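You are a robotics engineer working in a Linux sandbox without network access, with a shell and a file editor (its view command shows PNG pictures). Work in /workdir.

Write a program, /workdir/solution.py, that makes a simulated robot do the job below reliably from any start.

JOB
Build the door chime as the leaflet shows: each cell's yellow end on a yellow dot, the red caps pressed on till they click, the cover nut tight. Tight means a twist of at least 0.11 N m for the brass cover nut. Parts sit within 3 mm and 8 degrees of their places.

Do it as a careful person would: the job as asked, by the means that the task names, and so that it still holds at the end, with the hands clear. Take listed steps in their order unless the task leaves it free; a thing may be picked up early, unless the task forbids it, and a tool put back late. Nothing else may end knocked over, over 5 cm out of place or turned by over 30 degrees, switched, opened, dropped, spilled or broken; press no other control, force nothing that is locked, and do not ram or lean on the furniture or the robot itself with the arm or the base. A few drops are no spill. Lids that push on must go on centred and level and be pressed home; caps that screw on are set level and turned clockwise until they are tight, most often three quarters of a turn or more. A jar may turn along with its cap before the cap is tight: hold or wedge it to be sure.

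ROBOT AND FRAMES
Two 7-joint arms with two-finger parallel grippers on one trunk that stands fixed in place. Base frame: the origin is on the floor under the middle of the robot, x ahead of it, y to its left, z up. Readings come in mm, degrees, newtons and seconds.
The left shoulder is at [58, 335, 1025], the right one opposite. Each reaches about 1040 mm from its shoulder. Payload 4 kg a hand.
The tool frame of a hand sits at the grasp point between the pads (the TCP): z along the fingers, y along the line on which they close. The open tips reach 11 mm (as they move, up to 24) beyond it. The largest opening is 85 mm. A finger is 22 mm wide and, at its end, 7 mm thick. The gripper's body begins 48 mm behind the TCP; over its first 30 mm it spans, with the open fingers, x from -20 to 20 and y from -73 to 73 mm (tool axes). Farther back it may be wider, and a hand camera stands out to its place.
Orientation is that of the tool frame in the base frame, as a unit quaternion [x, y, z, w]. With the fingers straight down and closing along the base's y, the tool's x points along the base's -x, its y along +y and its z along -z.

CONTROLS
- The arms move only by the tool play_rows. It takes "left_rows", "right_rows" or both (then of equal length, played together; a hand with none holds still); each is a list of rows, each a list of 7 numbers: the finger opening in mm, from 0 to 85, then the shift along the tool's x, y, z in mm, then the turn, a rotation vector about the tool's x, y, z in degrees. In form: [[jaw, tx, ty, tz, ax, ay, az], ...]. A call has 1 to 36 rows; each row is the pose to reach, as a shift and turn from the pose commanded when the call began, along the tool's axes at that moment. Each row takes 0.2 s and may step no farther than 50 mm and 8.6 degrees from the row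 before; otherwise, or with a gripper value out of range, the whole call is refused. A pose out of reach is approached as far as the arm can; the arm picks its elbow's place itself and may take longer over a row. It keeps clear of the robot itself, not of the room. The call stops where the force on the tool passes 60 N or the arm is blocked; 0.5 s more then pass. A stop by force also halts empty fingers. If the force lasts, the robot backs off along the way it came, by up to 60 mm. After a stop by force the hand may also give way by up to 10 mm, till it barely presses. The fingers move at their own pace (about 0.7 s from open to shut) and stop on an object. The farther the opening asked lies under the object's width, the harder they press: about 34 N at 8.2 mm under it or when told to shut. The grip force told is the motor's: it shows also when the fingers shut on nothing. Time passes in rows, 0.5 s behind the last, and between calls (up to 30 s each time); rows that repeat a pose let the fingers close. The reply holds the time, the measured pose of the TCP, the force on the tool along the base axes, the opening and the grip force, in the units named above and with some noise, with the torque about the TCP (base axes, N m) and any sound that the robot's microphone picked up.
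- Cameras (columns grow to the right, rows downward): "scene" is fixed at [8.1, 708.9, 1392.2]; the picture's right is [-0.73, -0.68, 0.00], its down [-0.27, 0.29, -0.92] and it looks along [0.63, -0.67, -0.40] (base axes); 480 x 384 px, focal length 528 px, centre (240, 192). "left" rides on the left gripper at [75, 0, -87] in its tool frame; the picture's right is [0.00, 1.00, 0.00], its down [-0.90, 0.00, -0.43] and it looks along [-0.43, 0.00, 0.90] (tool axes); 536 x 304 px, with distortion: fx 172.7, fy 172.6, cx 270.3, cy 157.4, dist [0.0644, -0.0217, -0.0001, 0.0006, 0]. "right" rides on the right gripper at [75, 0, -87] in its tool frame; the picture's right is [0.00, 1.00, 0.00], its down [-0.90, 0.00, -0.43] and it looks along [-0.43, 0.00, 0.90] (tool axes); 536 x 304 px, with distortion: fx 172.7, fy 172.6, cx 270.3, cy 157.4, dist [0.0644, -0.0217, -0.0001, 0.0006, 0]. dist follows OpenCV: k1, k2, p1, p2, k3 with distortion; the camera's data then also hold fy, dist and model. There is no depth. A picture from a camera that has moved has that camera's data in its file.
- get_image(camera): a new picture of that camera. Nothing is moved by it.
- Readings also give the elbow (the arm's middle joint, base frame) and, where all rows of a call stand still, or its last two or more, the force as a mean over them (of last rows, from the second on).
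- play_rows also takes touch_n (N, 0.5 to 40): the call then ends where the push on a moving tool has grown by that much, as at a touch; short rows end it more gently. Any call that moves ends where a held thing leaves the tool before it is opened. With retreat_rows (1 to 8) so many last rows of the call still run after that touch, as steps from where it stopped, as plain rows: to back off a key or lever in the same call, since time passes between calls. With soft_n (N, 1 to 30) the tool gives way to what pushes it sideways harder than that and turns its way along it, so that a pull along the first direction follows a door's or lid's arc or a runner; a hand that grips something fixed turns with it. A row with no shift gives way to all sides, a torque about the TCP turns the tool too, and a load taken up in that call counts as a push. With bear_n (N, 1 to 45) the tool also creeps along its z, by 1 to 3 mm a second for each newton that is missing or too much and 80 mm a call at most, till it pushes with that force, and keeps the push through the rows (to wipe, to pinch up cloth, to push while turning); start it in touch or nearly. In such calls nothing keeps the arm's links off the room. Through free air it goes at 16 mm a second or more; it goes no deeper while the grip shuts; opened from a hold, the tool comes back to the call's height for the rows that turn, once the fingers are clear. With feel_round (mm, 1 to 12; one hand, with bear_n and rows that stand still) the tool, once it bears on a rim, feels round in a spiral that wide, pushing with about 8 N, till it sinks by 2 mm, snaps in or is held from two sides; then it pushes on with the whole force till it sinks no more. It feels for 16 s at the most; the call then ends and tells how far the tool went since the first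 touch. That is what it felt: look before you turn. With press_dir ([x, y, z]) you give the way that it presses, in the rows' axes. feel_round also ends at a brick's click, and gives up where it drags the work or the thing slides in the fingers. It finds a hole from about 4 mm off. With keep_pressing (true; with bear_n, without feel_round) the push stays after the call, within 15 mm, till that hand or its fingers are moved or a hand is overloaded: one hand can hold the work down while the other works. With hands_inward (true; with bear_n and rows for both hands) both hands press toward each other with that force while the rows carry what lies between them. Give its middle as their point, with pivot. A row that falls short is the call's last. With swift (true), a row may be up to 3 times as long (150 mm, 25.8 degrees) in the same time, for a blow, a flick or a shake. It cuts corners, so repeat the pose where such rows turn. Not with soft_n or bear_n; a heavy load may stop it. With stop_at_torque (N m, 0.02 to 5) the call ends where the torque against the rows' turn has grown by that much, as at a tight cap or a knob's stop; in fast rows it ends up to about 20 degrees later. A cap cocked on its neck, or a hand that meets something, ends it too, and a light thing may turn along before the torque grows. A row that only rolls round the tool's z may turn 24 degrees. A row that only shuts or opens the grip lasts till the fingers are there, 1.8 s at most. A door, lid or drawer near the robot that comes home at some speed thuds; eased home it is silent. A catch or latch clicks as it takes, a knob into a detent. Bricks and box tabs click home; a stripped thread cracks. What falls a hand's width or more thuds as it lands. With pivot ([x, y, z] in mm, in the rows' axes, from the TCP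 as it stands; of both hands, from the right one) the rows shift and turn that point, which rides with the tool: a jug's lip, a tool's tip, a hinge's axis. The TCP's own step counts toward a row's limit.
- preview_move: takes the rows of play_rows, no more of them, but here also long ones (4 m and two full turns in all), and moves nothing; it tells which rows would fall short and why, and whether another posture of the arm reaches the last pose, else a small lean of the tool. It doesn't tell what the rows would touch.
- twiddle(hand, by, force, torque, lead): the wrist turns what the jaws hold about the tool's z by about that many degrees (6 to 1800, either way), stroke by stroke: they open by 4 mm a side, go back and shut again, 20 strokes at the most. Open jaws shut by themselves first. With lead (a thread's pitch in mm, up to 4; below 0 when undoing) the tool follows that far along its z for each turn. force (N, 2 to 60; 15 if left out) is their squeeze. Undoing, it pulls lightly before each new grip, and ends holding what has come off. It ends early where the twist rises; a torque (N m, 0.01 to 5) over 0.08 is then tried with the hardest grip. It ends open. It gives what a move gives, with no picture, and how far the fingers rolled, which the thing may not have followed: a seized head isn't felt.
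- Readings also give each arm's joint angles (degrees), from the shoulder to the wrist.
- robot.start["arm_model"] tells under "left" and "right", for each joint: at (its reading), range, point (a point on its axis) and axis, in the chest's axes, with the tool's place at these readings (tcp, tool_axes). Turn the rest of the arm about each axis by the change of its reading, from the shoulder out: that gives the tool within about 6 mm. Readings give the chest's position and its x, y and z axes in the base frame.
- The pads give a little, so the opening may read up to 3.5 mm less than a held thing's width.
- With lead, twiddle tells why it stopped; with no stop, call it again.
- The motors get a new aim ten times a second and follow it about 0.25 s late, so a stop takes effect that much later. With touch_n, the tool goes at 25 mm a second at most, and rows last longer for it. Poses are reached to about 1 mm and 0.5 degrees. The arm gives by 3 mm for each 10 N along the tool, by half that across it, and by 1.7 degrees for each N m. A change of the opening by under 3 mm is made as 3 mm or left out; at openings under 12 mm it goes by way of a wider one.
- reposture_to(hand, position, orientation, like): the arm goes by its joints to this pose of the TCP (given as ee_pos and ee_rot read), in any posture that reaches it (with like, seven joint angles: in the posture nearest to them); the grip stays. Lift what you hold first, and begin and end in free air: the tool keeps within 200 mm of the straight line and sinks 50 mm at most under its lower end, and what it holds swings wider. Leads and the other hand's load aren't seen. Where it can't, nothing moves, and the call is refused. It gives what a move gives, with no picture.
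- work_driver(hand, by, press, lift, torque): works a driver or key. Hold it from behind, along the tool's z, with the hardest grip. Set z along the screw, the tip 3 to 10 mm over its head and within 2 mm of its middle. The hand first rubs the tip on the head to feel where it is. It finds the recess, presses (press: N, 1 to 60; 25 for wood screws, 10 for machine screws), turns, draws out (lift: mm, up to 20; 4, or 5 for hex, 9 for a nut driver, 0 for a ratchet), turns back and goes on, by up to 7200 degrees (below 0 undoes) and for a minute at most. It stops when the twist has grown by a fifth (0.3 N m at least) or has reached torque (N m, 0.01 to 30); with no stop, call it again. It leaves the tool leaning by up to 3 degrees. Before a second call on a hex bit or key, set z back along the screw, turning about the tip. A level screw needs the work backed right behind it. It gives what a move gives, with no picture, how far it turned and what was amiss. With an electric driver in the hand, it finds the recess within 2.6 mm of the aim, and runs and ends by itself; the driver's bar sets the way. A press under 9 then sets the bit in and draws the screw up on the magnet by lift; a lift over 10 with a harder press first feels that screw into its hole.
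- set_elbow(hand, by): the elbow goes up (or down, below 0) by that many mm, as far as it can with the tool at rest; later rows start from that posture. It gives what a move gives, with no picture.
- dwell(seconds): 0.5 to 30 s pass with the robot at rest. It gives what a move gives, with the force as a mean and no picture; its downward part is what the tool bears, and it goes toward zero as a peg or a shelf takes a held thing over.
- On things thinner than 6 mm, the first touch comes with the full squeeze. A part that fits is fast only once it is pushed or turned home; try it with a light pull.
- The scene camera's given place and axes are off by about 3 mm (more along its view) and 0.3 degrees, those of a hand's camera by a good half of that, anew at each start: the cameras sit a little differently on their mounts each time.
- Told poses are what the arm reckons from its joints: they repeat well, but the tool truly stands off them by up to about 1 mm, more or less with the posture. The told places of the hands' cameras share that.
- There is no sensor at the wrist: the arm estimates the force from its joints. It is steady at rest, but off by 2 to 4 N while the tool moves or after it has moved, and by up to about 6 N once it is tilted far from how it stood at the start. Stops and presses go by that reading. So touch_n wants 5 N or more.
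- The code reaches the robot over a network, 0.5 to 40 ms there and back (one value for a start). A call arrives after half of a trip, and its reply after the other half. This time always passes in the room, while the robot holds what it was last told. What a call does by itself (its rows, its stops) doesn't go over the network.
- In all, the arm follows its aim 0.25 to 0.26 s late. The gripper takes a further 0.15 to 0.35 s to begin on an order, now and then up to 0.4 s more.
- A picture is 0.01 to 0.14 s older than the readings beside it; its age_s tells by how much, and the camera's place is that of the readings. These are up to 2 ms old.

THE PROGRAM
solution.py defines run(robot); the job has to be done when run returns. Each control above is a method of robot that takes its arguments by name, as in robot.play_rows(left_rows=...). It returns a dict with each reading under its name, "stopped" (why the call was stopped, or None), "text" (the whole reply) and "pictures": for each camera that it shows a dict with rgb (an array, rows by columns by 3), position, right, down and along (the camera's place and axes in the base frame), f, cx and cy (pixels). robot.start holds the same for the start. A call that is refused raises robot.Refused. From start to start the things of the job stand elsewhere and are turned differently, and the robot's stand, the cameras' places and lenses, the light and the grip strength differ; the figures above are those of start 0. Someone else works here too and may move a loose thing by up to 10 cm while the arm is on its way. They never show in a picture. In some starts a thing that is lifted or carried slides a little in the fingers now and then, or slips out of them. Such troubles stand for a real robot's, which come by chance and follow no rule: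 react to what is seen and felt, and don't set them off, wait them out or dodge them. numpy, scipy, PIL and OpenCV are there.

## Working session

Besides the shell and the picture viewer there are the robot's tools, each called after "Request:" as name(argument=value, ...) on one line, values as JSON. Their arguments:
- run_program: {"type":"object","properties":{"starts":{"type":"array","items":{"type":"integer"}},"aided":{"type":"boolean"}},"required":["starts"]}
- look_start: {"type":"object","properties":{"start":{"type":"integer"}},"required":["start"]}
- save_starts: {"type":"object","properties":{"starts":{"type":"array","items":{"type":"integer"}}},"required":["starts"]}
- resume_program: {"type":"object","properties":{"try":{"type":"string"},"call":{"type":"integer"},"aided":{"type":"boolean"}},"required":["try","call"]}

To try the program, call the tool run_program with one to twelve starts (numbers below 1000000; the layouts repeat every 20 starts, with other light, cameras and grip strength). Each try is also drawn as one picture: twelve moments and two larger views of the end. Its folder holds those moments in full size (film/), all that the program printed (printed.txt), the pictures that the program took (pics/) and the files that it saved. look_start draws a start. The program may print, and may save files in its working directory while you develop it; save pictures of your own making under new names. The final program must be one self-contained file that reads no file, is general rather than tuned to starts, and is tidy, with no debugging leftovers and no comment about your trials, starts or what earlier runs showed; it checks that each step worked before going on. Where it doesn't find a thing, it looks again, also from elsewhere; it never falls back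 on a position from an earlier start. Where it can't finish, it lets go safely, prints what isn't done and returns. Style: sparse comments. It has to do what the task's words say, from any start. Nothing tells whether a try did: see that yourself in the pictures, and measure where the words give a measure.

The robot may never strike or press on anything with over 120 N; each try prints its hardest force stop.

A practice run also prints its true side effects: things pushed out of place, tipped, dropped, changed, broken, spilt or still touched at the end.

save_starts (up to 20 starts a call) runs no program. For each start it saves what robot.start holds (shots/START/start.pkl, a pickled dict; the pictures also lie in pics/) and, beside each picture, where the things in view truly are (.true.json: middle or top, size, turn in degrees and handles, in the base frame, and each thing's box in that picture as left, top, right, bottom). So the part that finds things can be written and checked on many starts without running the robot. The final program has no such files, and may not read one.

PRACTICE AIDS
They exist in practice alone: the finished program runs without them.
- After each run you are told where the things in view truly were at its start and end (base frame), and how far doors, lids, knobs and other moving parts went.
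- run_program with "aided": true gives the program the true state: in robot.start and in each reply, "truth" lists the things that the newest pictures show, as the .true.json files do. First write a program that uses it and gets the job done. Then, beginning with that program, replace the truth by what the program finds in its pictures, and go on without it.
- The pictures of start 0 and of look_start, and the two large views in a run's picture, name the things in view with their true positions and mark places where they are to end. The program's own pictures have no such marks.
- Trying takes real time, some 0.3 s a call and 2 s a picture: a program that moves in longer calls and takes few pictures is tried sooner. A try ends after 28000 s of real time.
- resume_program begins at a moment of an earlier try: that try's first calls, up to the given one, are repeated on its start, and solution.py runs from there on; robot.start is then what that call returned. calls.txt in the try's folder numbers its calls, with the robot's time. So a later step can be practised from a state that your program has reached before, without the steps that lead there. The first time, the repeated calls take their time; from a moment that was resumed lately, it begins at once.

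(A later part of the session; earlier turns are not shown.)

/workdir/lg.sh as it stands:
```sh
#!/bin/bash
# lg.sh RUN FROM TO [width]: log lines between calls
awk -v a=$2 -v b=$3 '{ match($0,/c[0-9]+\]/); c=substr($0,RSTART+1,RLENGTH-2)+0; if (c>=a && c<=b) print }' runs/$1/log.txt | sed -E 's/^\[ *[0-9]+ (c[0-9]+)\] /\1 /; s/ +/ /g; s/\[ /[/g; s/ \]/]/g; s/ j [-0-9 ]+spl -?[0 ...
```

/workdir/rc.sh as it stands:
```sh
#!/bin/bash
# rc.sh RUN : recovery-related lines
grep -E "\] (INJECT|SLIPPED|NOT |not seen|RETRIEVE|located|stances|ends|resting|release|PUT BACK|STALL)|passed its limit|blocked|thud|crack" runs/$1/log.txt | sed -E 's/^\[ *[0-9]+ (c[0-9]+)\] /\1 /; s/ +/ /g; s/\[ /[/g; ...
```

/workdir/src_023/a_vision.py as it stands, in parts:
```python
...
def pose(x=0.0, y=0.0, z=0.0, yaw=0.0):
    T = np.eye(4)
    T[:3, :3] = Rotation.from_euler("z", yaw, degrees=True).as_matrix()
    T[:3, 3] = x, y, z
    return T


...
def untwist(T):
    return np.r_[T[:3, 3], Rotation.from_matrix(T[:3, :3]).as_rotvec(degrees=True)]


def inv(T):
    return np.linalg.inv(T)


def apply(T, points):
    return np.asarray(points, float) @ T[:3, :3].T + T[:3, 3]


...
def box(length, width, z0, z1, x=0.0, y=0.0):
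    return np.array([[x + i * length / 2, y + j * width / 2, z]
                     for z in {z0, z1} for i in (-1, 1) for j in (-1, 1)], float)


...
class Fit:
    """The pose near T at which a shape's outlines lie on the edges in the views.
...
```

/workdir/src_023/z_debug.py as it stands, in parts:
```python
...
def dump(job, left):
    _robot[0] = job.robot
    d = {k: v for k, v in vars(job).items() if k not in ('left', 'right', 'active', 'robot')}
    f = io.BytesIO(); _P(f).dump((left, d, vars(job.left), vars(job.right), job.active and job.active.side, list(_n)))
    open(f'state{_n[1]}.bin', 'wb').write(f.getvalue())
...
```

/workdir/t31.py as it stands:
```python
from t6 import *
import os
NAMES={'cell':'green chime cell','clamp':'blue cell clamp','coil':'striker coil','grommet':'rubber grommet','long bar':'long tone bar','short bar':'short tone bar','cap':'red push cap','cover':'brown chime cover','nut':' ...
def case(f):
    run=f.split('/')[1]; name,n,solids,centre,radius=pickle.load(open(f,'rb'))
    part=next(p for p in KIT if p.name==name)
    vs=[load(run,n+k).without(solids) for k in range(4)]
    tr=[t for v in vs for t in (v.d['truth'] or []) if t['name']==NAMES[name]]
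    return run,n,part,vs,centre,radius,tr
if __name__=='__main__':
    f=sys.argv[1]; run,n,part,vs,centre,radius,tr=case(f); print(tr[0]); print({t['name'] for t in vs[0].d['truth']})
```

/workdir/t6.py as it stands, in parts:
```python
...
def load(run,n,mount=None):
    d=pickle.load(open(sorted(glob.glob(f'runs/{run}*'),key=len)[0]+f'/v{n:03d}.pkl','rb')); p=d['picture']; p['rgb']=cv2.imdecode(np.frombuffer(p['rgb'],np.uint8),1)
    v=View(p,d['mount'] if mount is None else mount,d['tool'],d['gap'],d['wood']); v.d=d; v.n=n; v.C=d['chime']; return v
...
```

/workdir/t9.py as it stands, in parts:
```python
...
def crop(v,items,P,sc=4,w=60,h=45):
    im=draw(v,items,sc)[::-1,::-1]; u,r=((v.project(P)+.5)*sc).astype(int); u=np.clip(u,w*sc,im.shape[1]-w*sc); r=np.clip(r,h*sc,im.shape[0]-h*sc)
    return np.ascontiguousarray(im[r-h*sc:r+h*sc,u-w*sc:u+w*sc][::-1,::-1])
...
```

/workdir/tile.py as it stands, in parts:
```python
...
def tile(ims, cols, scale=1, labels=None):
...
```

View /workdir/mine/o.png

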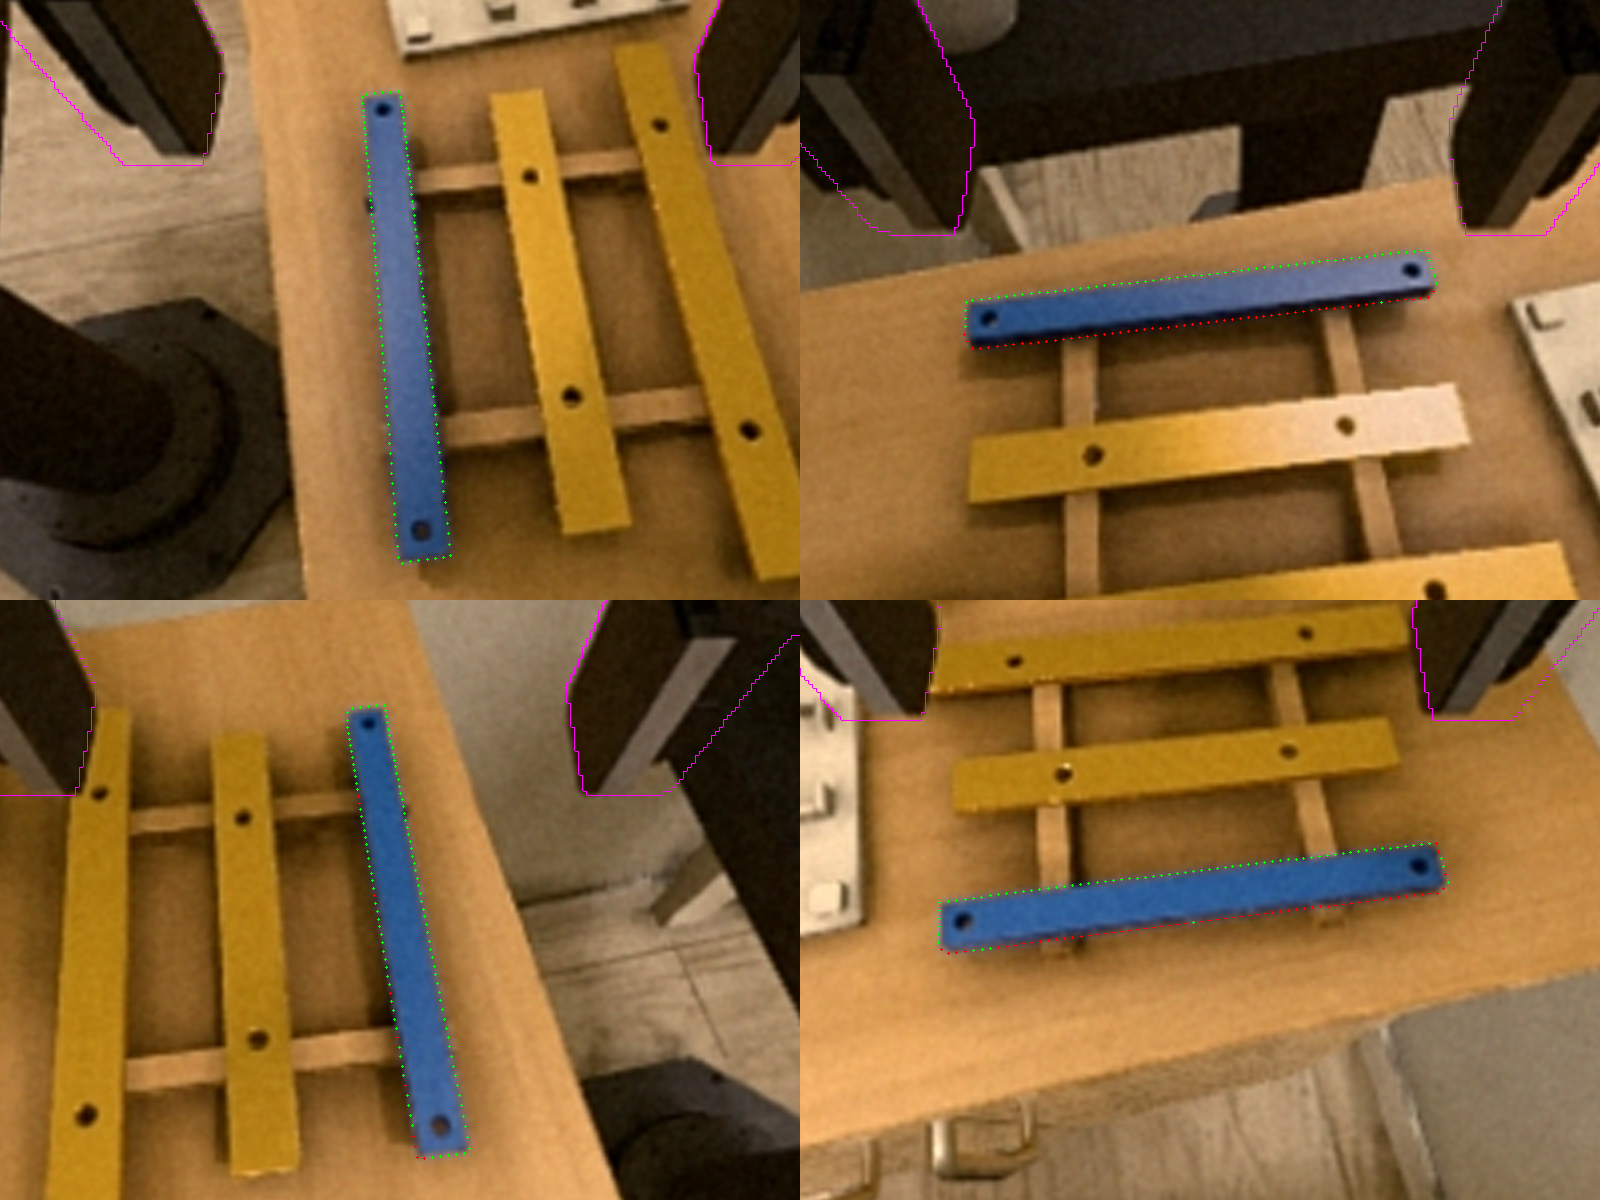

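```bash
cd /workdir && cat > t33.py <<'EOF'
from t31 import *
import collections
out=collections.defaultdict(list)
for f in sorted(glob.glob('runs/023*/i*.pkl')):
    name,n,solids,centre,radius=pickle.load(open(f,'rb')); run=f.split('/')[1]
    tr={}
    for k in range(4):
        d=pickle.load(open(f'runs/{run}/v{n+k:03d}.pkl','rb'))
        for t in d['truth'] or []:
            if t['name']==NAMES[name]: tr[tuple(t['centre'])]=t
    out[name].append((f,list(tr.values()),centre,radius))
pickle.dump(dict(out),open('mine/cases023.pkl','wb'))
for name in ('clamp','coil','long bar','short bar','nut'):
    print(name)
    for f,tr,c,r in out[name]:
        if tr: print('  ',f[9:],[(t['centre'],t['yaw'],t['tilt'],t['foot_top_z']) for t in tr][0])
EOF
python3 t33.py | sed 's/\.0//g' | awk '{k=$2$3$4$5$6; if (k!=p) print; p=k}' | cut -c1-90
```

```text
   start0/i054.pkl ([494, -272, 921], -103, 0, [917, 926])
   start0/i059.pkl ([493, -272, 921], -103, 0, [917, 926])
   start0/i064.pkl ([491, -271, 921], -102, 0, [917, 926])
   start0/i074.pkl ([490, -271, 921], -102, 0, [917, 926])
   start0/i079.pkl ([488, -270, 921], -102, 0, [917, 926])
   start0/i089.pkl ([489, -270, 921], -102, 0, [917, 926])
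   start0/i094.pkl ([488, -270, 921], -102, 0, [917, 926])
   start0/i109.pkl ([487, -270, 921], -102, 0, [917, 926])
   start1/i033.pkl ([432, -219, 920], -93, 2, [913, 926])
   start1/i041.pkl ([378, -160, 909], -90, 0, [905, 914])
   start1/i049.pkl ([383, -160, 909], -90, 0, [905, 914])
   start2/i047.pkl ([449, -183, 925], -80, 6, [919, 932])
   start2/i055.pkl ([442, -184, 918], -90, 2, [911, 925])
   start2/i059.pkl ([447, -184, 918], -90, 2, [911, 925])
   start2/i063.pkl ([452, -183, 918], -88, 2, [911, 925])
   start2/i067.pkl ([459, -183, 918], -86, 2, [911, 925])
   start2/i071.pkl ([398, -62, 909], 90, 0, [905, 914])
   start2/i075.pkl ([388, -61, 909], 90, 0, [905, 914])
   start2/i079.pkl ([382, -61, 909], 90, 0, [905, 914])
   start2/i083.pkl ([401, -60, 909], 99, 0, [905, 914])
   start2/i087.pkl ([395, -61, 909], 99, 0, [905, 914])
   start2/i091.pkl ([390, -62, 909], 98, 0, [905, 914])
   start4/i029.pkl ([439, -247, 920], -93, 2, [913, 926])
   start4/i037.pkl ([444, -248, 920], -91, 2, [913, 926])
   start4/i041.pkl ([438, -247, 920], -94, 2, [913, 926])
   start4/i045.pkl ([443, -248, 920], -91, 2, [913, 926])
   start4/i049.pkl ([449, -247, 920], -89, 1, [913, 926])
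   start4/i053.pkl ([453, -247, 920], -89, 1, [913, 926])
   start4/i057.pkl ([377, 138, 909], 90, 0, [905, 914])
   start4/i061.pkl ([383, 138, 909], 90, 0, [905, 914])
   start4/i065.pkl ([388, 139, 909], 91, 0, [905, 914])
   start4/i069.pkl ([396, 140, 909], 92, 0, [905, 914])
   start4/i073.pkl ([376, 140, 909], 90, 0, [905, 914])
   start5/i067.pkl ([398, -152, 927], -104, 14, [909, 945])
   start5/i075.pkl ([393, -151, 926], -100, 10, [908, 943])
   start5/i079.pkl ([398, -151, 926], -101, 10, [908, 943])
   start5/i083.pkl ([327, -36, 909], -90, 0, [905, 914])
   start5/i091.pkl ([337, -35, 909], -89, 0, [905, 914])
   start6/i037.pkl ([403, -98, 924], -88, 11, [905, 944])
   start6/i045.pkl ([414, -98, 924], -87, 12, [905, 943])
   start6/i049.pkl ([415, -98, 924], -87, 13, [905, 943])
   start6/i053.pkl ([420, -97, 923], -84, 21, [905, 941])
   start6/i057.pkl ([326, -194, 909], -108, 0, [905, 914])
   start7/i033.pkl ([442, -206, 921], -95, 0, [917, 926])
coil
   start3/i030.pkl ([480, -216, 924], 99, 22, [905, 943])
   start3/i038.pkl ([479, -219, 923], 99, 19, [905, 942])
   start3/i042.pkl ([479, -221, 920], 100, 0, [905, 935])
   start3/i046.pkl ([378, -36, 920], 0, 0, [905, 935])
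   start3/i050.pkl ([376, -36, 920], 0, 0, [905, 935])
   start4/i082.pkl ([511, -204, 932], 39, 58, [912, 952])
   start4/i090.pkl ([514, -204, 932], 41, 61, [912, 953])
   start4/i094.pkl ([515, -204, 932], 39, 59, [912, 952])
   start4/i098.pkl ([516, -203, 932], 36, 57, [912, 953])
   start4/i102.pkl ([517, -203, 932], 38, 60, [912, 952])
   start4/i106.pkl ([520, -203, 932], 39, 60, [912, 953])
   start4/i110.pkl ([521, -203, 932], 36, 60, [912, 952])
   start4/i114.pkl ([523, -202, 932], 36, 61, [912, 952])
   start4/i118.pkl ([524, -202, 932], 39, 61, [913, 952])
   start4/i122.pkl ([526, -202, 932], 37, 61, [912, 952])
   start4/i126.pkl ([527, -201, 932], 40, 60, [913, 952])
   start7/i045.pkl ([601, -275, 920], -6, 0, [905, 935])
   start7/i051.pkl ([602, -275, 920], -6, 0, [905, 935])
   start9/i030.pkl ([510, -245, 919], -26, 90, [905, 933])
   start9/i045.pkl ([510, -245, 919], -21, 90, [905, 933])
   start9/i055.pkl ([510, -245, 919], -22, 90, [905, 933])
long bar
   start3/i065.pkl ([504, -117, 933], -89, 163, [926, 940])
   start3/i069.pkl ([378, 14, 907], -90, 180, [905, 909])
   start3/i074.pkl ([377, 15, 907], -90, 180, [905, 909])
   start7/i088.pkl ([558, -142, 919], -112, 1, [916, 922])
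   start7/i096.pkl ([428, 167, 907], 90, 0, [905, 909])
short bar
   start3/i081.pkl ([438, -322, 919], -96, 0, [917, 921])
   start3/i091.pkl ([441, -86, 935], -91, 31, [916, 953])
   start3/i095.pkl ([379, 16, 907], -90, 0, [905, 909])
   start6/i086.pkl ([432, -133, 934], -88, 12, [916, 952])
   start6/i094.pkl ([329, 66, 907], -90, 0, [905, 909])
nut
```

```bash
cd /workdir && cat > t32.py <<'EOF'
from t31 import *
from t9 import crop
ims=[]
for f in ['runs/023_start7/i037.pkl','runs/023_start1/i041.pkl','runs/023_start4/i057.pkl','runs/023_start6/i057.pkl']:
    run,n,part,vs,centre,radius,tr=case(f); t=tr[0]
    T=pose(t['centre'][0],t['centre'][1],t['foot_top_z'][0],t['yaw'])
    for z0 in (0,2,3,4,5):
      for w in (14,):
        shape=[(box(158,w,z0,9),'blue')]
        a=Fit(vs,shape,T,[3,3,2,0,0,2],3); b=Fit(vs,shape,T,[3,3,2,20,2,2],3); print(f[9:],z0,round(a.score,2),round(a.swell,2),untwist(inv(T)@a.pose)[:3],round(b.score,2),untwist(inv(T)@b.pose)[2:4])
    for v in vs[1::2]: ims.append(crop(v,[],apply(T,[50,0,4]),sc=8,w=45,h=22))
cv2.imwrite('mine/o.png',tile(ims,2))
EOF
python3 t32.py
```

```text
start7/i037.pkl 0 0.78 -0.26 [-1.36  0.62  0.55] 0.83 [1.43 6.92]
start7/i037.pkl 2 0.83 -0.24 [-1.36  0.67  0.55] 0.86 [1.15 7.71]
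start7/i037.pkl 3 0.85 -0.2 [-1.39  0.68  0.39] 0.88 [1.22 9.54]
start7/i037.pkl 4 0.86 -0.16 [-1.4   0.67  0.26] 0.95 [ 1.5  14.37]
start7/i037.pkl 5 0.88 -0.13 [-1.41  0.66  0.11] 0.96 [ 0.96 13.06]
start1/i041.pkl 0 0.83 -0.51 [-0.81  0.5   1.29] 0.86 [0.73 5.19]
start1/i041.pkl 2 0.92 -0.41 [-0.72  0.46  0.84] 0.96 [0.68 5.19]
start1/i041.pkl 3 0.94 -0.32 [-0.63  0.47  0.37] 0.97 [0.34 6.93]
start1/i041.pkl 4 0.96 -0.23 [-0.6   0.48 -0.09] 0.97 [-0.08  8.28]
start1/i041.pkl 5 0.96 -0.13 [-0.57  0.5  -0.55] 0.97 [-0.54  7.2 ]
start4/i057.pkl 0 0.78 -0.37 [ 0.16 -0.9   1.61] 0.82 [ 2.12 -5.25]
start4/i057.pkl 2 0.86 -0.29 [ 0.05 -0.93  1.17] 0.95 [ 1.61 -7.43]
start4/i057.pkl 3 0.97 -0.27 [ 0.   -0.93  1.11] 0.97 [  1.47 -10.46]
start4/i057.pkl 4 0.98 -0.22 [-0.05 -0.92  0.88] 0.97 [  1.  -12.9]
start4/i057.pkl 5 0.99 -0.15 [-0.1  -0.92  0.49] 0.98 [  0.49 -12.6 ]
start6/i057.pkl 0 0.77 -0.65 [ 0.1  -0.01  1.  ] 0.81 [ 0.37 -7.66]
start6/i057.pkl 2 0.87 -0.45 [ 0.11 -0.06  0.26] 0.89 [ 0.17 -8.59]
start6/i057.pkl 3 0.97 -0.36 [ 0.1  -0.07 -0.04] 0.92 [-0.1  -9.37]
start6/i057.pkl 4 0.98 -0.27 [ 0.13 -0.07 -0.37] 0.98 [-0.37 -0.62]
start6/i057.pkl 5 0.99 -0.18 [ 0.13 -0.06 -0.67] 0.98 [-0.62  1.74]
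```

View /workdir/mine/o.png

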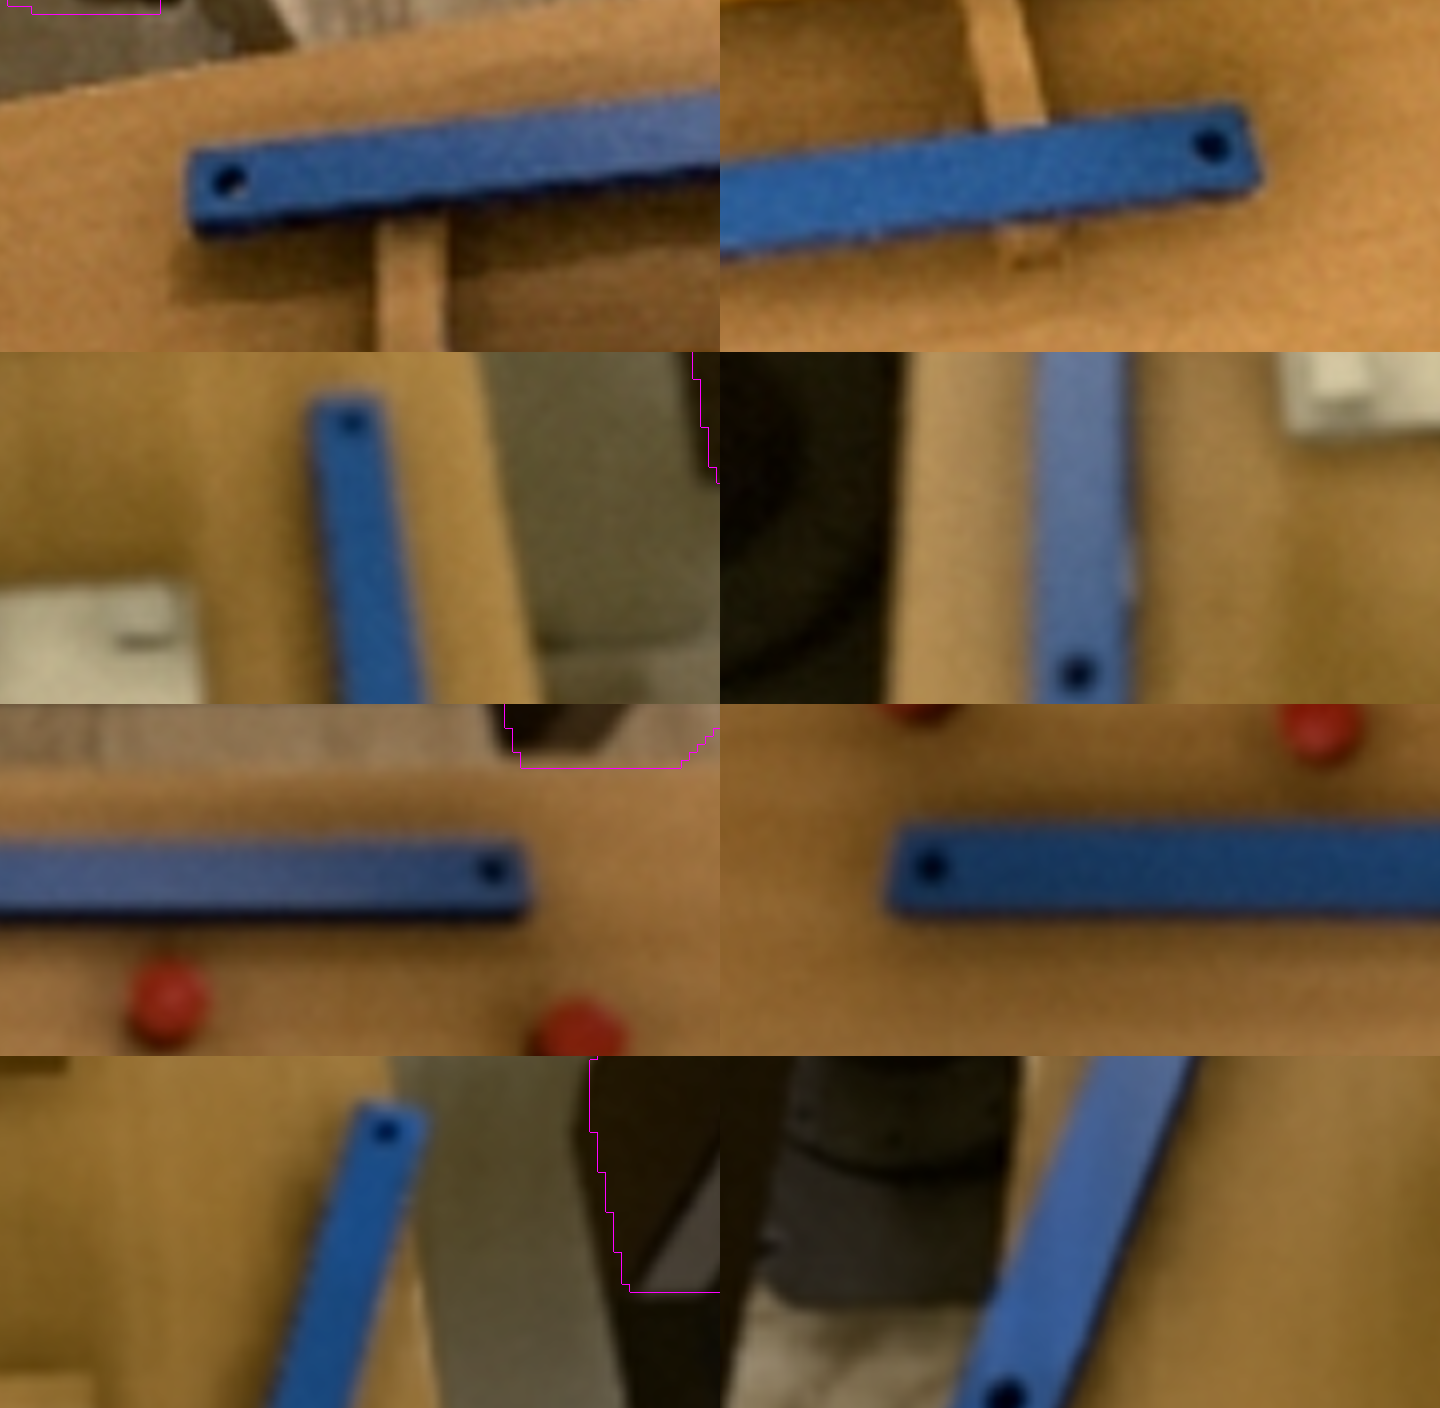

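```bash
cd /workdir && cat > t34.py <<'EOF'
from t31 import *
from t9 import crop
sc,w,h=map(int,sys.argv[1:4]); ims=[]
for f in sys.argv[4:]:
    run,n,part,vs,centre,radius,tr=case('runs/023_start'+f+'.pkl'); t=min(tr,key=lambda t:np.linalg.norm(np.array(t['centre'])-centre))
    for v in vs: ims.append(crop(v,[],np.array(t['centre']),sc=sc,w=w,h=h))
cv2.imwrite('mine/o.png',tile(ims,4))
EOF
python3 t34.py 6 33 33 3/i030 4/i082 9/i030 3/i046
```

```text
(no output)
```

View /workdir/mine/o.png

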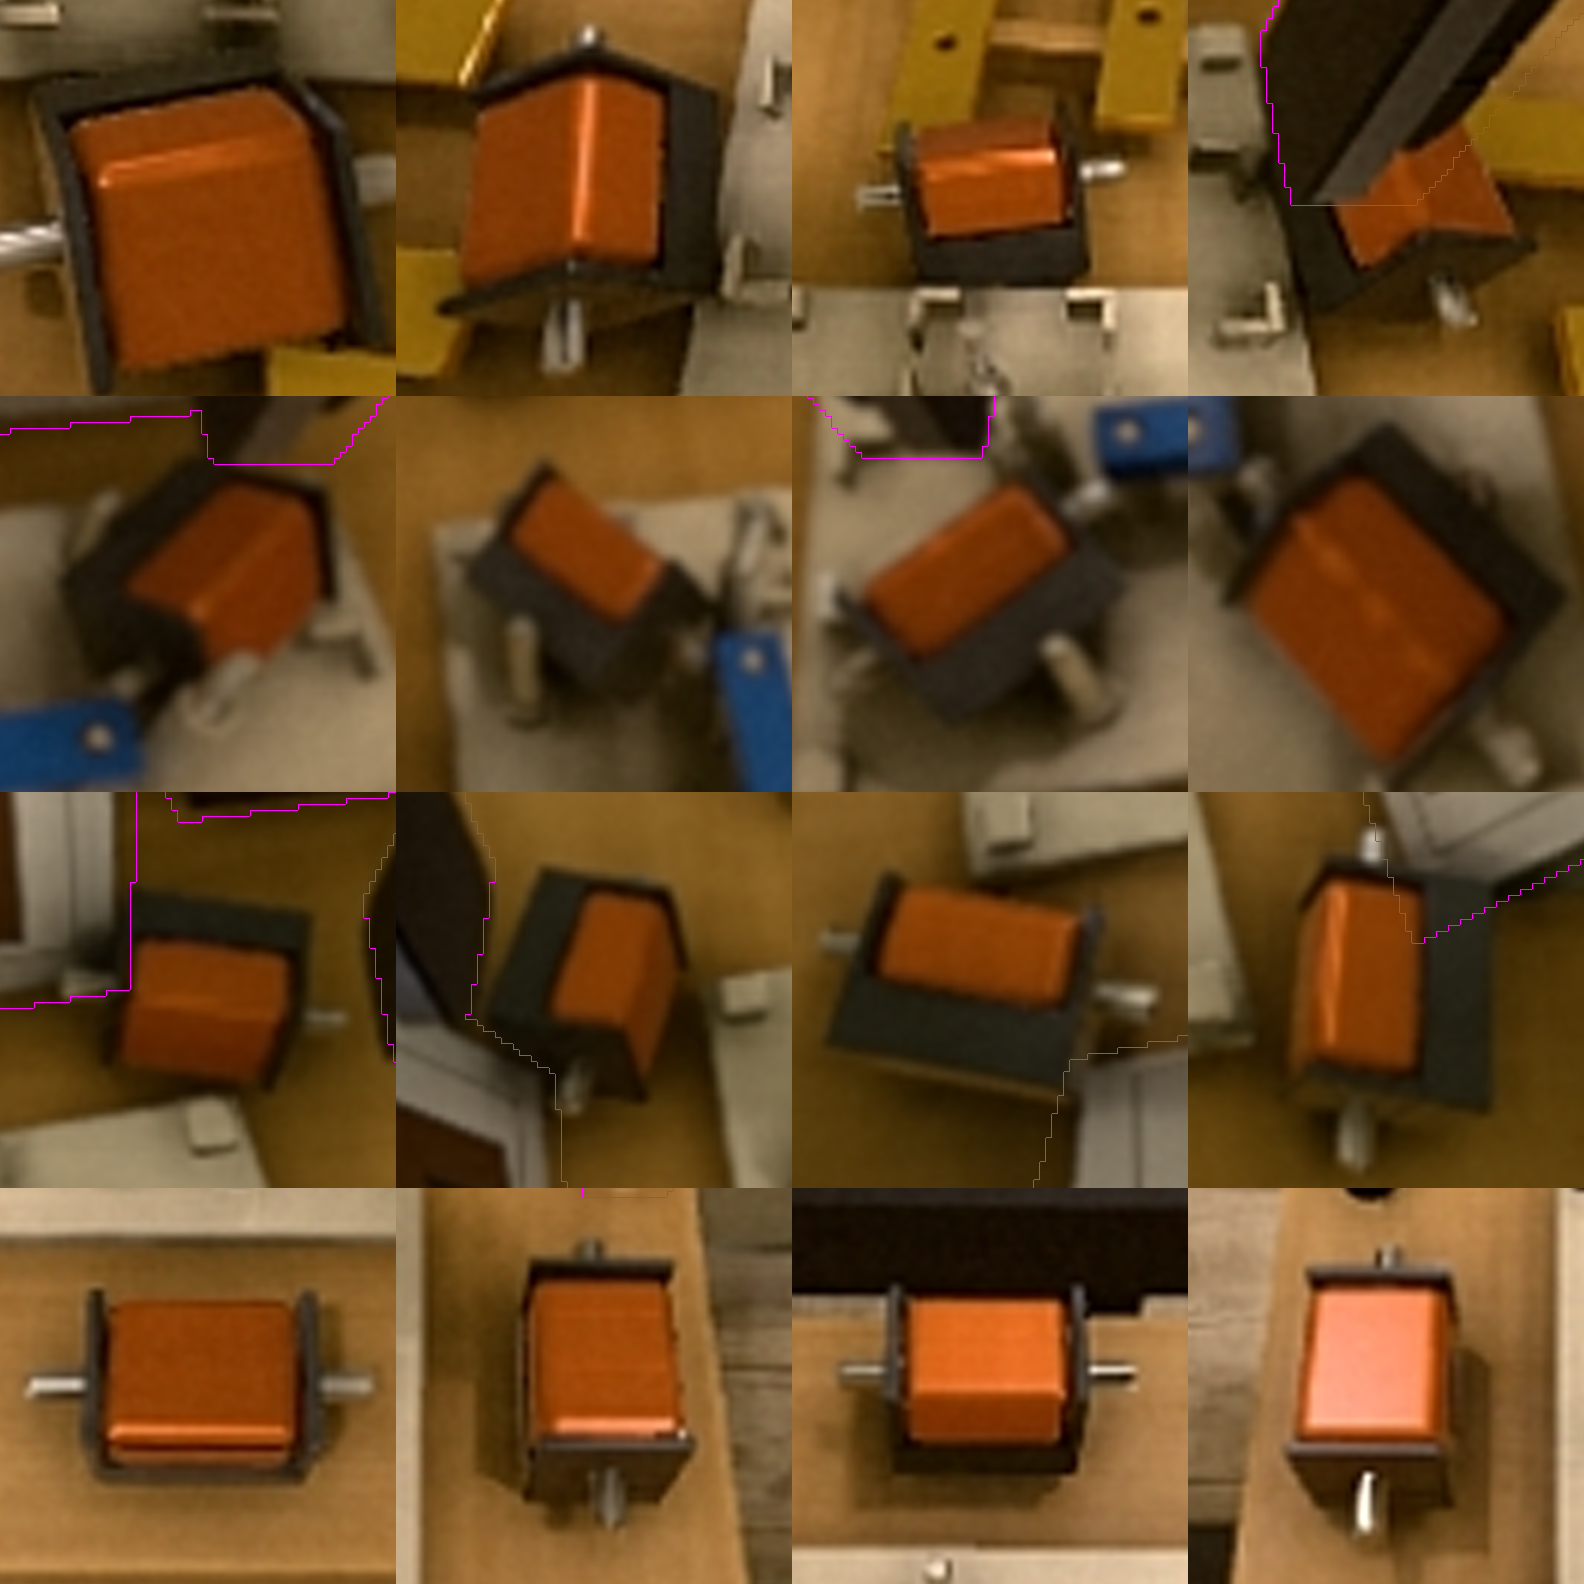

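```bash
cd /workdir && ./lg.sh 023_start8 118 129 175; echo; ./lg.sh 023_start3 396 404 175; echo; ./lg.sh 023_start3 456 464 175; echo; ./lg.sh 023_start3 535 540 175; echo;  ./lg.sh 023_start2 160 167 175; echo; ./lg.sh 023_start7 197 205 175
```

```text
c118 l at [-304.8 50.45 33.3] yaw 0 tilt 0.1 err [-0.17 -0.29 -0.3] F [-0.3 -0.2 1.8] gap 13.9 21.2 
c119 l at [-304.6 50.35 45.9] yaw 0 tilt 0.2 err [0.11 -0.24 0.45] F [1.1 0.7 -1.4] gap 13.9 21.5 
c120 l at [-26.4 -31.75 100.1] yaw 164 tilt 0.2 err [0.09 0.77 0.1] F [-0.7 0.3 0.5] gap 13.9 22.1 
c121 l at [0.3 -40.12 100.5] yaw 180 tilt 0.3 err [0.3 -0.12 0.5] F [0.5 -0.8 1.3] gap 13.9 21.4 
c122 view 26 left offer cell
c122 chime [-0.41 0.08 0.04] 0.98 335 [0.06 0.04 0.03] 0.15
c122 held [0.86 -0.48 0. 0. -0. 0.] 0.91 31 [0.16 0.12 0. 0. 0. 0.] True
c123 l at [13.07 3.01 59.9] yaw 180 tilt 6.7 err [0.58 0.12 1.33] F [0.7 -1.1 -0.2] gap 13.9 21.9 
c124 l at [12.27 2.81 55.2] yaw 180 tilt 7.2 err [-0.22 -0.08 -0.37] F [0. -0.1 -0.5] gap 13.9 21.9 
c125 l at [11.97 3.21 52.8] yaw 180 tilt 7.2 err [-0.52 0.32 -0.27] F [0.9 1.2 -0.1] gap 13.9 21.8 
c126 l at [12.17 2.91 50.5] yaw 180 tilt 7.2 err [-0.32 0.02 -0.57] F [-0.7 -0. 1.9] gap 13.9 21.8 
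c127 l at [11.77 2.91 47.] yaw 180 tilt 7.2 err [-0.72 0.02 0.43] F [1.2 0.5 1.1] gap 13.3 19.0 
c128 l at [14.67 4.71 50.6] yaw 180 tilt 3.2 err [2.18 1.28 9.7] F [-0.9 -0.5 1.7] gap 5.4 0.2 row 6 : the held thing left the tool; the commanded pose is now the measured one
c128 SLIPPED cell
c129 l at [-0.83 4.7 113.2] yaw -90 tilt 0.1 err [-0.5 -0. -0.3] F [-0.9 1.2 -0.2] gap 85.3 0.1 

c396 r at [-94.01 -95.11 100.1] yaw -106 tilt 0.1 err [0.93 -0.31 -0.36] F [0.69 1.9 1.6] gap 30.0 0.1 
c397 r at [-96.19 -97.53 50.2] yaw -90 tilt 0.2 err [0.01 0.34 0.2] F [0.99 0.81 0.1] gap 30.0 0.0 
c398 view 73 right hover long bar
c398 seen [-0.33 0.13 -0. 0. -0. 179.97] [0.9169811320754717]
c399 r at [-96.99 -97.43 31.8] yaw -90 tilt 0.3 err [-0.46 0.31 -0.2] F [-0.11 0.8 -1.3] gap 30.0 0.2 
c400 r at [-96.89 -98.03 23.9] yaw -90 tilt 0.3 err [-0.36 -0.29 1.4] F [-1.11 1.39 1.] gap 30.0 0.1 {tn: 7} 
c401 r at [-96.79 -98.13 24.6] yaw -90 tilt 0.3 err [-0.08 -0.25 1.4] F [-0.31 1. 2.9] gap 20.0 30.3 
c402 r at [-96.29 -97.73 34.5] yaw -90 tilt 0.3 err [0.46 0.28 -1.4] F [0.59 0.8 -2.5] gap 20.0 29.9 
c403 r at [-77.03 -77.4 98.1] yaw -90 tilt 0.5 err [-77.03 -77.4 -1.9] F [-0.1 -0.1 -1.2] gap 11.2 0.0 row 4 : the held thing left the tool; the commanded pose is now the meas
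c403 SLIPPED long bar
c404 r at [-76.82 -77.7 147.7] yaw 0 tilt 0.2 err [0.18 -0.28 0.2] F [-0.3 -0.7 0.9] gap 85.2 0.0 

c456 r at [238.56 -34.18 61.8] yaw -96 tilt 0.2 err [-0.09 0.1 -0.2] F [0.6 -0.49 -2.] gap 30.0 0.0 
c457 view 89 right hover short bar
c457 seen [-0.38 0.27 0. -0. -0. 179.95] [0.9417040358744395]
c458 r at [238.36 -33.79 44.4] yaw -96 tilt 0.2 err [0.06 0.2 0.4] F [0.01 -0.6 0.5] gap 30.0 0.1 
c459 r at [238.46 -34.09 34.8] yaw -96 tilt 0.2 err [0.16 -0.1 0.3] F [-0.1 -0.3 0.5] gap 30.0 0.0 {tn: 7} 
c460 r at [238.46 -34.09 34.9] yaw -96 tilt 0.2 err [0.08 -0.05 0.25] F [-0.29 -0.6 0.4] gap 20.0 30.1 
c461 r at [238.37 -34.69 46.8] yaw -96 tilt 0.2 err [-0.05 -0.63 0.02] F [0.1 0.3 -2.1] gap 20.0 29.7 
c462 r at [-0.33 -0.62 100.6] yaw -90 tilt 0.2 err [-0.33 -0.62 0.6] F [-0.69 -1.01 -2.3] gap 20.0 30.2 
c463 view 90 right offer short bar
c463 chime [-0.03 -0.76 0.01] 0.99 145 [0.1 0.15 0.06] -0.06
c463 held [0.67 -0.31 -2.54 0.05 0.11 -0.18] 0.66 135 [0.08 0.07 0.34 0.91 0.31 0.06] True
c464 r at [-0.52 -45.16 72.8] yaw -90 tilt 0.1 err [0.02 -0.49 2.36] F [-0.3 0.3 0.4] gap 11.2 0.0 row 3 : the held thing left the tool; the commanded pose is now the measured
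c464 SLIPPED short bar

c535 r at [-109.94 -24.99 65.7] yaw 15 tilt 0.6 err [-0.04 0.26 -0.2] F [2.69 0.62 -1.1] gap 21.2 0.0 
c536 r at [-109.14 -25.29 47.8] yaw 15 tilt 0.7 err [0.76 -0.03 -0.1] F [1.9 -0.28 -0.6] gap 21.2 0.0 
c537 r at [-110.73 -25.7 33.3] yaw 15 tilt 0.5 err [-0.84 -0.45 -0.1] F [1.1 0.41 0.1] gap 21.2 0.0 {tn: 7} 
c538 r at [-110.63 -25.7 33.4] yaw 15 tilt 0.5 err [-0.32 -0.22 0.05] F [1.2 0.31 0.3] gap 13.6 29.4 
c539 r at [-109.64 -25.39 45.5] yaw 15 tilt 0.5 err [0.84 0.2 0.12] F [1.19 1.11 -0.8] gap 13.6 0.1 
c539 SLIPPED again
c540 r at [-110.24 -25. 45.8] yaw 15 tilt 0.3 err [0. 0. 0.] F [0.19 0.6 0.1] gap 13.6 29.4 FOLLOW 

c160 l at [-300.94 -88.91 60.2] yaw 90 tilt 0.1 err [-0.75 -0.14 -0.] F [0.51 1.1 1.3] gap 24.0 0.0 
c161 view 39 left hover cell
c161 seen [-0.46 -0.16 -0. 0. 0. -0.21] [0.8870967741935484]
c162 l at [-299.64 -89.02 42.3] yaw 90 tilt 0.5 err [0.08 -0.4 0.1] F [0.81 1.1 2.2] gap 24.0 0.1 
c163 l at [-299.54 -88.42 27.3] yaw 89 tilt 0.1 err [0.19 0.19 -0.2] F [0.41 1. 1.5] gap 24.0 0.0 {tn: 7} 
c164 l at [-299.54 -88.52 27.3] yaw 90 tilt 0.1 err [0.09 -0. -0.1] F [0.4 0.9 1.6] gap 14.0 29.9 
c165 l at [-299.24 -88.52 39.9] yaw 89 tilt 0.1 err [0.35 -0. 0.55] F [-0.59 1.1 -2.5] gap 14.0 30.0 
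c166 l at [-248.89 -80.28 99.2] yaw 105 tilt 0.3 err [-248.89 -40.28 -0.8] F [-1.4 0.41 1.3] gap 6.0 0.1 row 5 : the held thing left the tool; the commanded pose is now the me
c166 SLIPPED cell
c167 l at [-247.74 -70.58 112.6] yaw 4 tilt 0.4 err [-0.18 0.43 0.2] F [1.2 0.59 0.8] gap 85.2 0.1 

c197 r at [291.99 75.79 76.4] yaw -95 tilt 0.2 err [-0.25 0.21 0.82] F [-1.1 0.41 -1.7] gap 36.0 0.0 
c198 view 43 right hover coil
c198 seen [0.02 -0.74 0. 0. 0. -0.87] [0.7934782608695652]
c199 r at [291.6 76.89 59.] yaw -96 tilt 0.1 err [-0.69 0.58 1.42] F [0.19 -0.8 -1.5] gap 36.0 0.0 
c200 r at [292.79 75.78 39.8] yaw -96 tilt 0.2 err [0.51 -0.53 -0.78] F [-0.2 -0.6 -1.3] gap 36.0 0.1 {tn: 7} 
c201 r at [292.89 75.78 40.] yaw -96 tilt 0.1 err [0.35 -0.26 -0.19] F [-0.4 0.1 -0.6] gap 27.2 30.8 
c202 r at [292.39 76.09 52.2] yaw -96 tilt 0.1 err [-0.32 0.17 0.11] F [-0.9 -0.49 -2.5] gap 27.2 31.4 
c203 r at [-0.24 40.12 111.] yaw 0 tilt 0.3 err [-0.24 0.12 -1.05] F [-1.8 0.31 -3.2] gap 26.8 31.8 
c204 view 44 right offer coil
c204 chime [-0.51 0.13 0.04] 1.0 297 [0.06 0.04 0.03] -0.24
c204 held [1.13 0.01 -0. 0. -0. 0.] 0.11 4 [0.31 0.3 0. 0. 0. 0.] True
c204 NOT IN coil
c204 PUT BACK
c205 r at [293.46 76.25 60.1] yaw -95 tilt 0.3 err [0.01 0.8 0.1] F [-1.71 -1.19 -2.4] gap 26.8 31.4 
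```

```bash
cd /workdir && ./rc.sh 023_start3 125 | tail -n +76 | grep -v -E "stances|ends" | head -30; echo;  ./lg.sh 023_start5 401 470 150 | grep -v -E " at \[|view"; ./lg.sh 023_start5 462 475 220 | grep " at "; ./rc.sh 023_start6 | tail -8; grep -h "force on the tool passed" runs/023*/log.txt | sed -E 's/ +/ /g' | cut -c1-150
```

```text
c628 located cap 0.44 0.81 61 [391.72 -75.98 910.82] 0.2
c636 located cap 0.7 0.9 71 [392.4 -76.15 910.17] 1.16
c636 resting -0.73 1.16 -0.06 0.88 True 0.0
c678 STALL cap 0 [-0.05 -0.08 7.6] [-0.1 -0.9 2.5]
c680 STALL cap 1 [0.64 0.83 7.7] [0.1 -0.7 1.8]
c682 STALL cap 2 [0.07 -1.38 7.5] [1.9 -0.3 0.6]
c691 STALL cap 0 [0.66 -0.32 7.6] [0.6 -0.5 2.]
c693 STALL cap 1 [-0.46 1.17 7.8] [0.5 -1.8 1.1]
c695 STALL cap 2 [0.06 -0.72 7.4] [-0.8 -0.8 0.5]
c704 STALL cap 0 [0.36 0.31 7.4] [0.4 -0.4 1.5]
c706 STALL cap 1 [0.07 -0.6 7.4] [-1. -1.3 1.7]
c708 STALL cap 2 [-0.64 0.3 7.6] [0.1 -0.4 1.3]
c710 NOT IN cap
c710 PUT BACK
c722 located cap 0.51 0.96 79 [386.44 122.31 911.66] 92.8
c722 resting 0.76 92.8 0.05 0.61 True 0.0
c722 RETRIEVE cap 1.44 14 2.5 -4 [-206.17 -88.54 -0.03 3.47 -0.92 133.52]
c728 release 16.92 61.62 [-220.06 -55. 23.06] 119.01 58.0
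c728 PUT BACK
c740 located cap 0.64 0.94 75 [418.26 125.52 911.49] 179.73
c740 resting 0.59 179.73 -0.01 0.86 True 0.0
c740 RETRIEVE cap 1.56 14 2.5 -4 [-209.3 -56.96 0.78 0.29 0.19 135.31]
c746 release 16.92 61.63 [-220.62 -55. 23.49] 118.95 58.0
c746 PUT BACK
c758 located cap 0.62 0.94 74 [418.26 107.57 911.41] 179.16
c758 resting 0.51 179.16 -0.1 0.86 True 0.0
c758 RETRIEVE cap 1.22 14 2.5 -4 [-191.33 -56.94 0.71 -0.63 0.74 105.31]
c764 release 16.92 61.63 [-219.92 -55. 23.86] 119.03 58.0
c764 PUT BACK
c776 located cap 0.61 0.96 76 [418.24 108.1 911.6] 179.61

c401 chime [-2.87 0.01 0.08] 0.98 274 [0.08 0.04 0.03] 0.12
c401 stances 0.44 0.43
c401 located grommet 0.47 0.44 39 [401.33 -24.96 926.71] 0.47
c401 plan grommet right 0.05 [140.64 -136. -0.] [0. 0. 25.5 0. 0. 0.]
c404 not seen
c404 plan grommet right 0.05 [64.1 -98.53 0.] [0. 0. 25.5 0. 0. 0.]
c406 seen [0.17 -0.03 0. -0. 0. -0.] [1.0]
c412 chime [-0.16 -0.14 -0.05] 1.0 303 [0.08 0.04 0.03] 0.07
c412 held [0.34 -0.06 0. 0. -0. -0.] 0.92 11 [0.19 0.27 0. 0. 0. 0.] True
c417 DOWN grommet 0 [-0.21 0.25 0.2] [-0.2 2.1 3.8]
c422 PRESSED grommet 0 0.3 [0.1 0.1 2.9] 0
c423 PRESSED grommet 6 0.2 [-1.6 -1.2 12.1] 0
c424 STEP grommet
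c424 plan grommet right 0.04 [-162.35 -23.17 -0.] [0. 0. 25.5 0. 0. 0.]
c426 seen [-0.68 -0.59 0. -0. -0. -0.] [1.0]
c432 chime [0.38 0.07 0.09] 1.0 290 [0.08 0.04 0.03] 0.06
c432 held [-0.3 -0.08 -0. 0. -0. -0.] 0.77 10 [0.2 0.26 0. 0. 0. 0.] True
c437 DOWN grommet 0 [-0.06 0.54 0.1] [-1.9 0.4 7.]
c442 PRESSED grommet 0 0.4 [0.1 0.6 2.3] 0
c443 PRESSED grommet 6 0.3 [-2. -0.9 12.7] 0
c444 STEP grommet
c444 plan grommet left 4.05 [-333.82 -45. -0.] [0. 0. 25.5 0. 0. 0.]
c447 seen [0.51 -0.27 -0. -0. -0. 0.] [1.0]
c453 chime [-0.07 0.42 0.05] 0.99 273 [0.08 0.04 0.03] 0.29
c453 held [0.73 -0.01 -0. 0. -0. -0.] 1.0 13 [0.17 0.25 0. 0. 0. 0.] True
c458 DOWN grommet 0 [0.14 0.56 -0.2] [0.6 2. 2.8]
c463 PRESSED grommet 0 0.3 [1.3 -0.1 -0.3] 0
c464 PRESSED grommet 6 -0.1 [-0.2 0.8 8.6] 0
c465 STEP grommet
c465 plan grommet left 99.12 [-478.02 310.04 -0.] [-1.4 -5.21 27.36 8.51 -11.09 74.66]
c462 l at [-40.08 -45.59 63.2] yaw 2 tilt 0.0 err [-0.08 -0.59 -0.8] F [-0.75 2.12 -1.8] gap 8.8 0.1 
c463 l at [-40.25 -44.59 48.3] yaw 2 tilt 0.1 err [-0.25 0.41 7.3] F [0.13 1.3 -0.3] gap 8.8 0.0 {tn: 8} row 10 : TOUCH
c464 l at [-39.26 -44.71 47.9] yaw 2 tilt 0.3 err [1. -0.13 5.6] F [-0.8 -0.18 8.6] gap 7.7 0.2 
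c465 l at [-39.85 -44.6 64.4] yaw 2 tilt 0.1 err [-0.6 0.12 -5.6] F [-0.78 0.82 -3.] gap 8.0 0.1 
c466 l at [-470.51 263.91 97.8] yaw 75 tilt 12.0 err [1.41 -44.05 39.84] F [-0.54 -5.29 0.6] gap 24.0 0.0 row 20 : the arm was blocked (hand on something outside); the commanded pose is now the measured one
c467 l at [-471.24 262.83 112.4] yaw 75 tilt 12.3 err [0.69 -45.13 54.44] F [-1.04 -5.58 2.3] gap 24.0 0.0 {tn: 15} row 1 : TOUCH
c468 l at [-345.69 16.74 211.1] yaw 59 tilt 0.6 err [4.04 3.1 1.1] F [-0.35 1.81 -1.2] gap 24.0 0.2 {tn: 20} 
c469 l at [-345.47 17.23 211.1] yaw 59 tilt 0.6 err [0. 0. 0.] F [-1.07 1.23 -1.2] gap 24.0 0.1 FOLLOW 
c470 l at [-472.58 265.36 136.9] yaw 75 tilt 12.9 err [-0.65 -42.59 78.94] F [0.15 -2.1 -0.3] gap 24.0 0.2 {tn: 15} row 11 : TOUCH
c471 l at [-429.9 -14.02 199.7] yaw 32 tilt 0.2 err [-0.16 0.3 -0.3] F [-0.78 0.92 0.] gap 24.0 0.0 
c438 resting 14.37 14.31 16.5 0.3 False 0.0
c438 RETRIEVE short bar 8.64 20 -1.5 0.0 [149.65 2.53 26.43 7.45 12.21 -0.55]
c443 release 35.61 24.6 [-50.48 -95.02 24.56] 145.97 0.0
c443 PUT BACK
c455 located short bar 0.17 0.64 321 [328.67 65.37 907.29] 19.11
c455 resting 0.19 19.11 0.07 0.56 True 32.0
c588 INJECT nut [65.98 -97.14 99.72]
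c589 SLIPPED nut
[ 256 c94] l at [-44.19 0.65 49.4 ] yaw 180 tilt 0.5 err [-0.1 1.3 20.9] F [-0.3 0.3 1.9] gap 0.0 15.4 j 59 44 31 62 -21 79 -32 spl -66 stopped in row
[ 523 c214] l at [-121.83 24.1 38.9 ] yaw -179 tilt 2.6 err [0.43 0.06 6.09] F [-2. 0.21 5.8 ] gap 6.0 0.0 j 52 31 26 87 -16 68 -24 spl -56 stopped in
```

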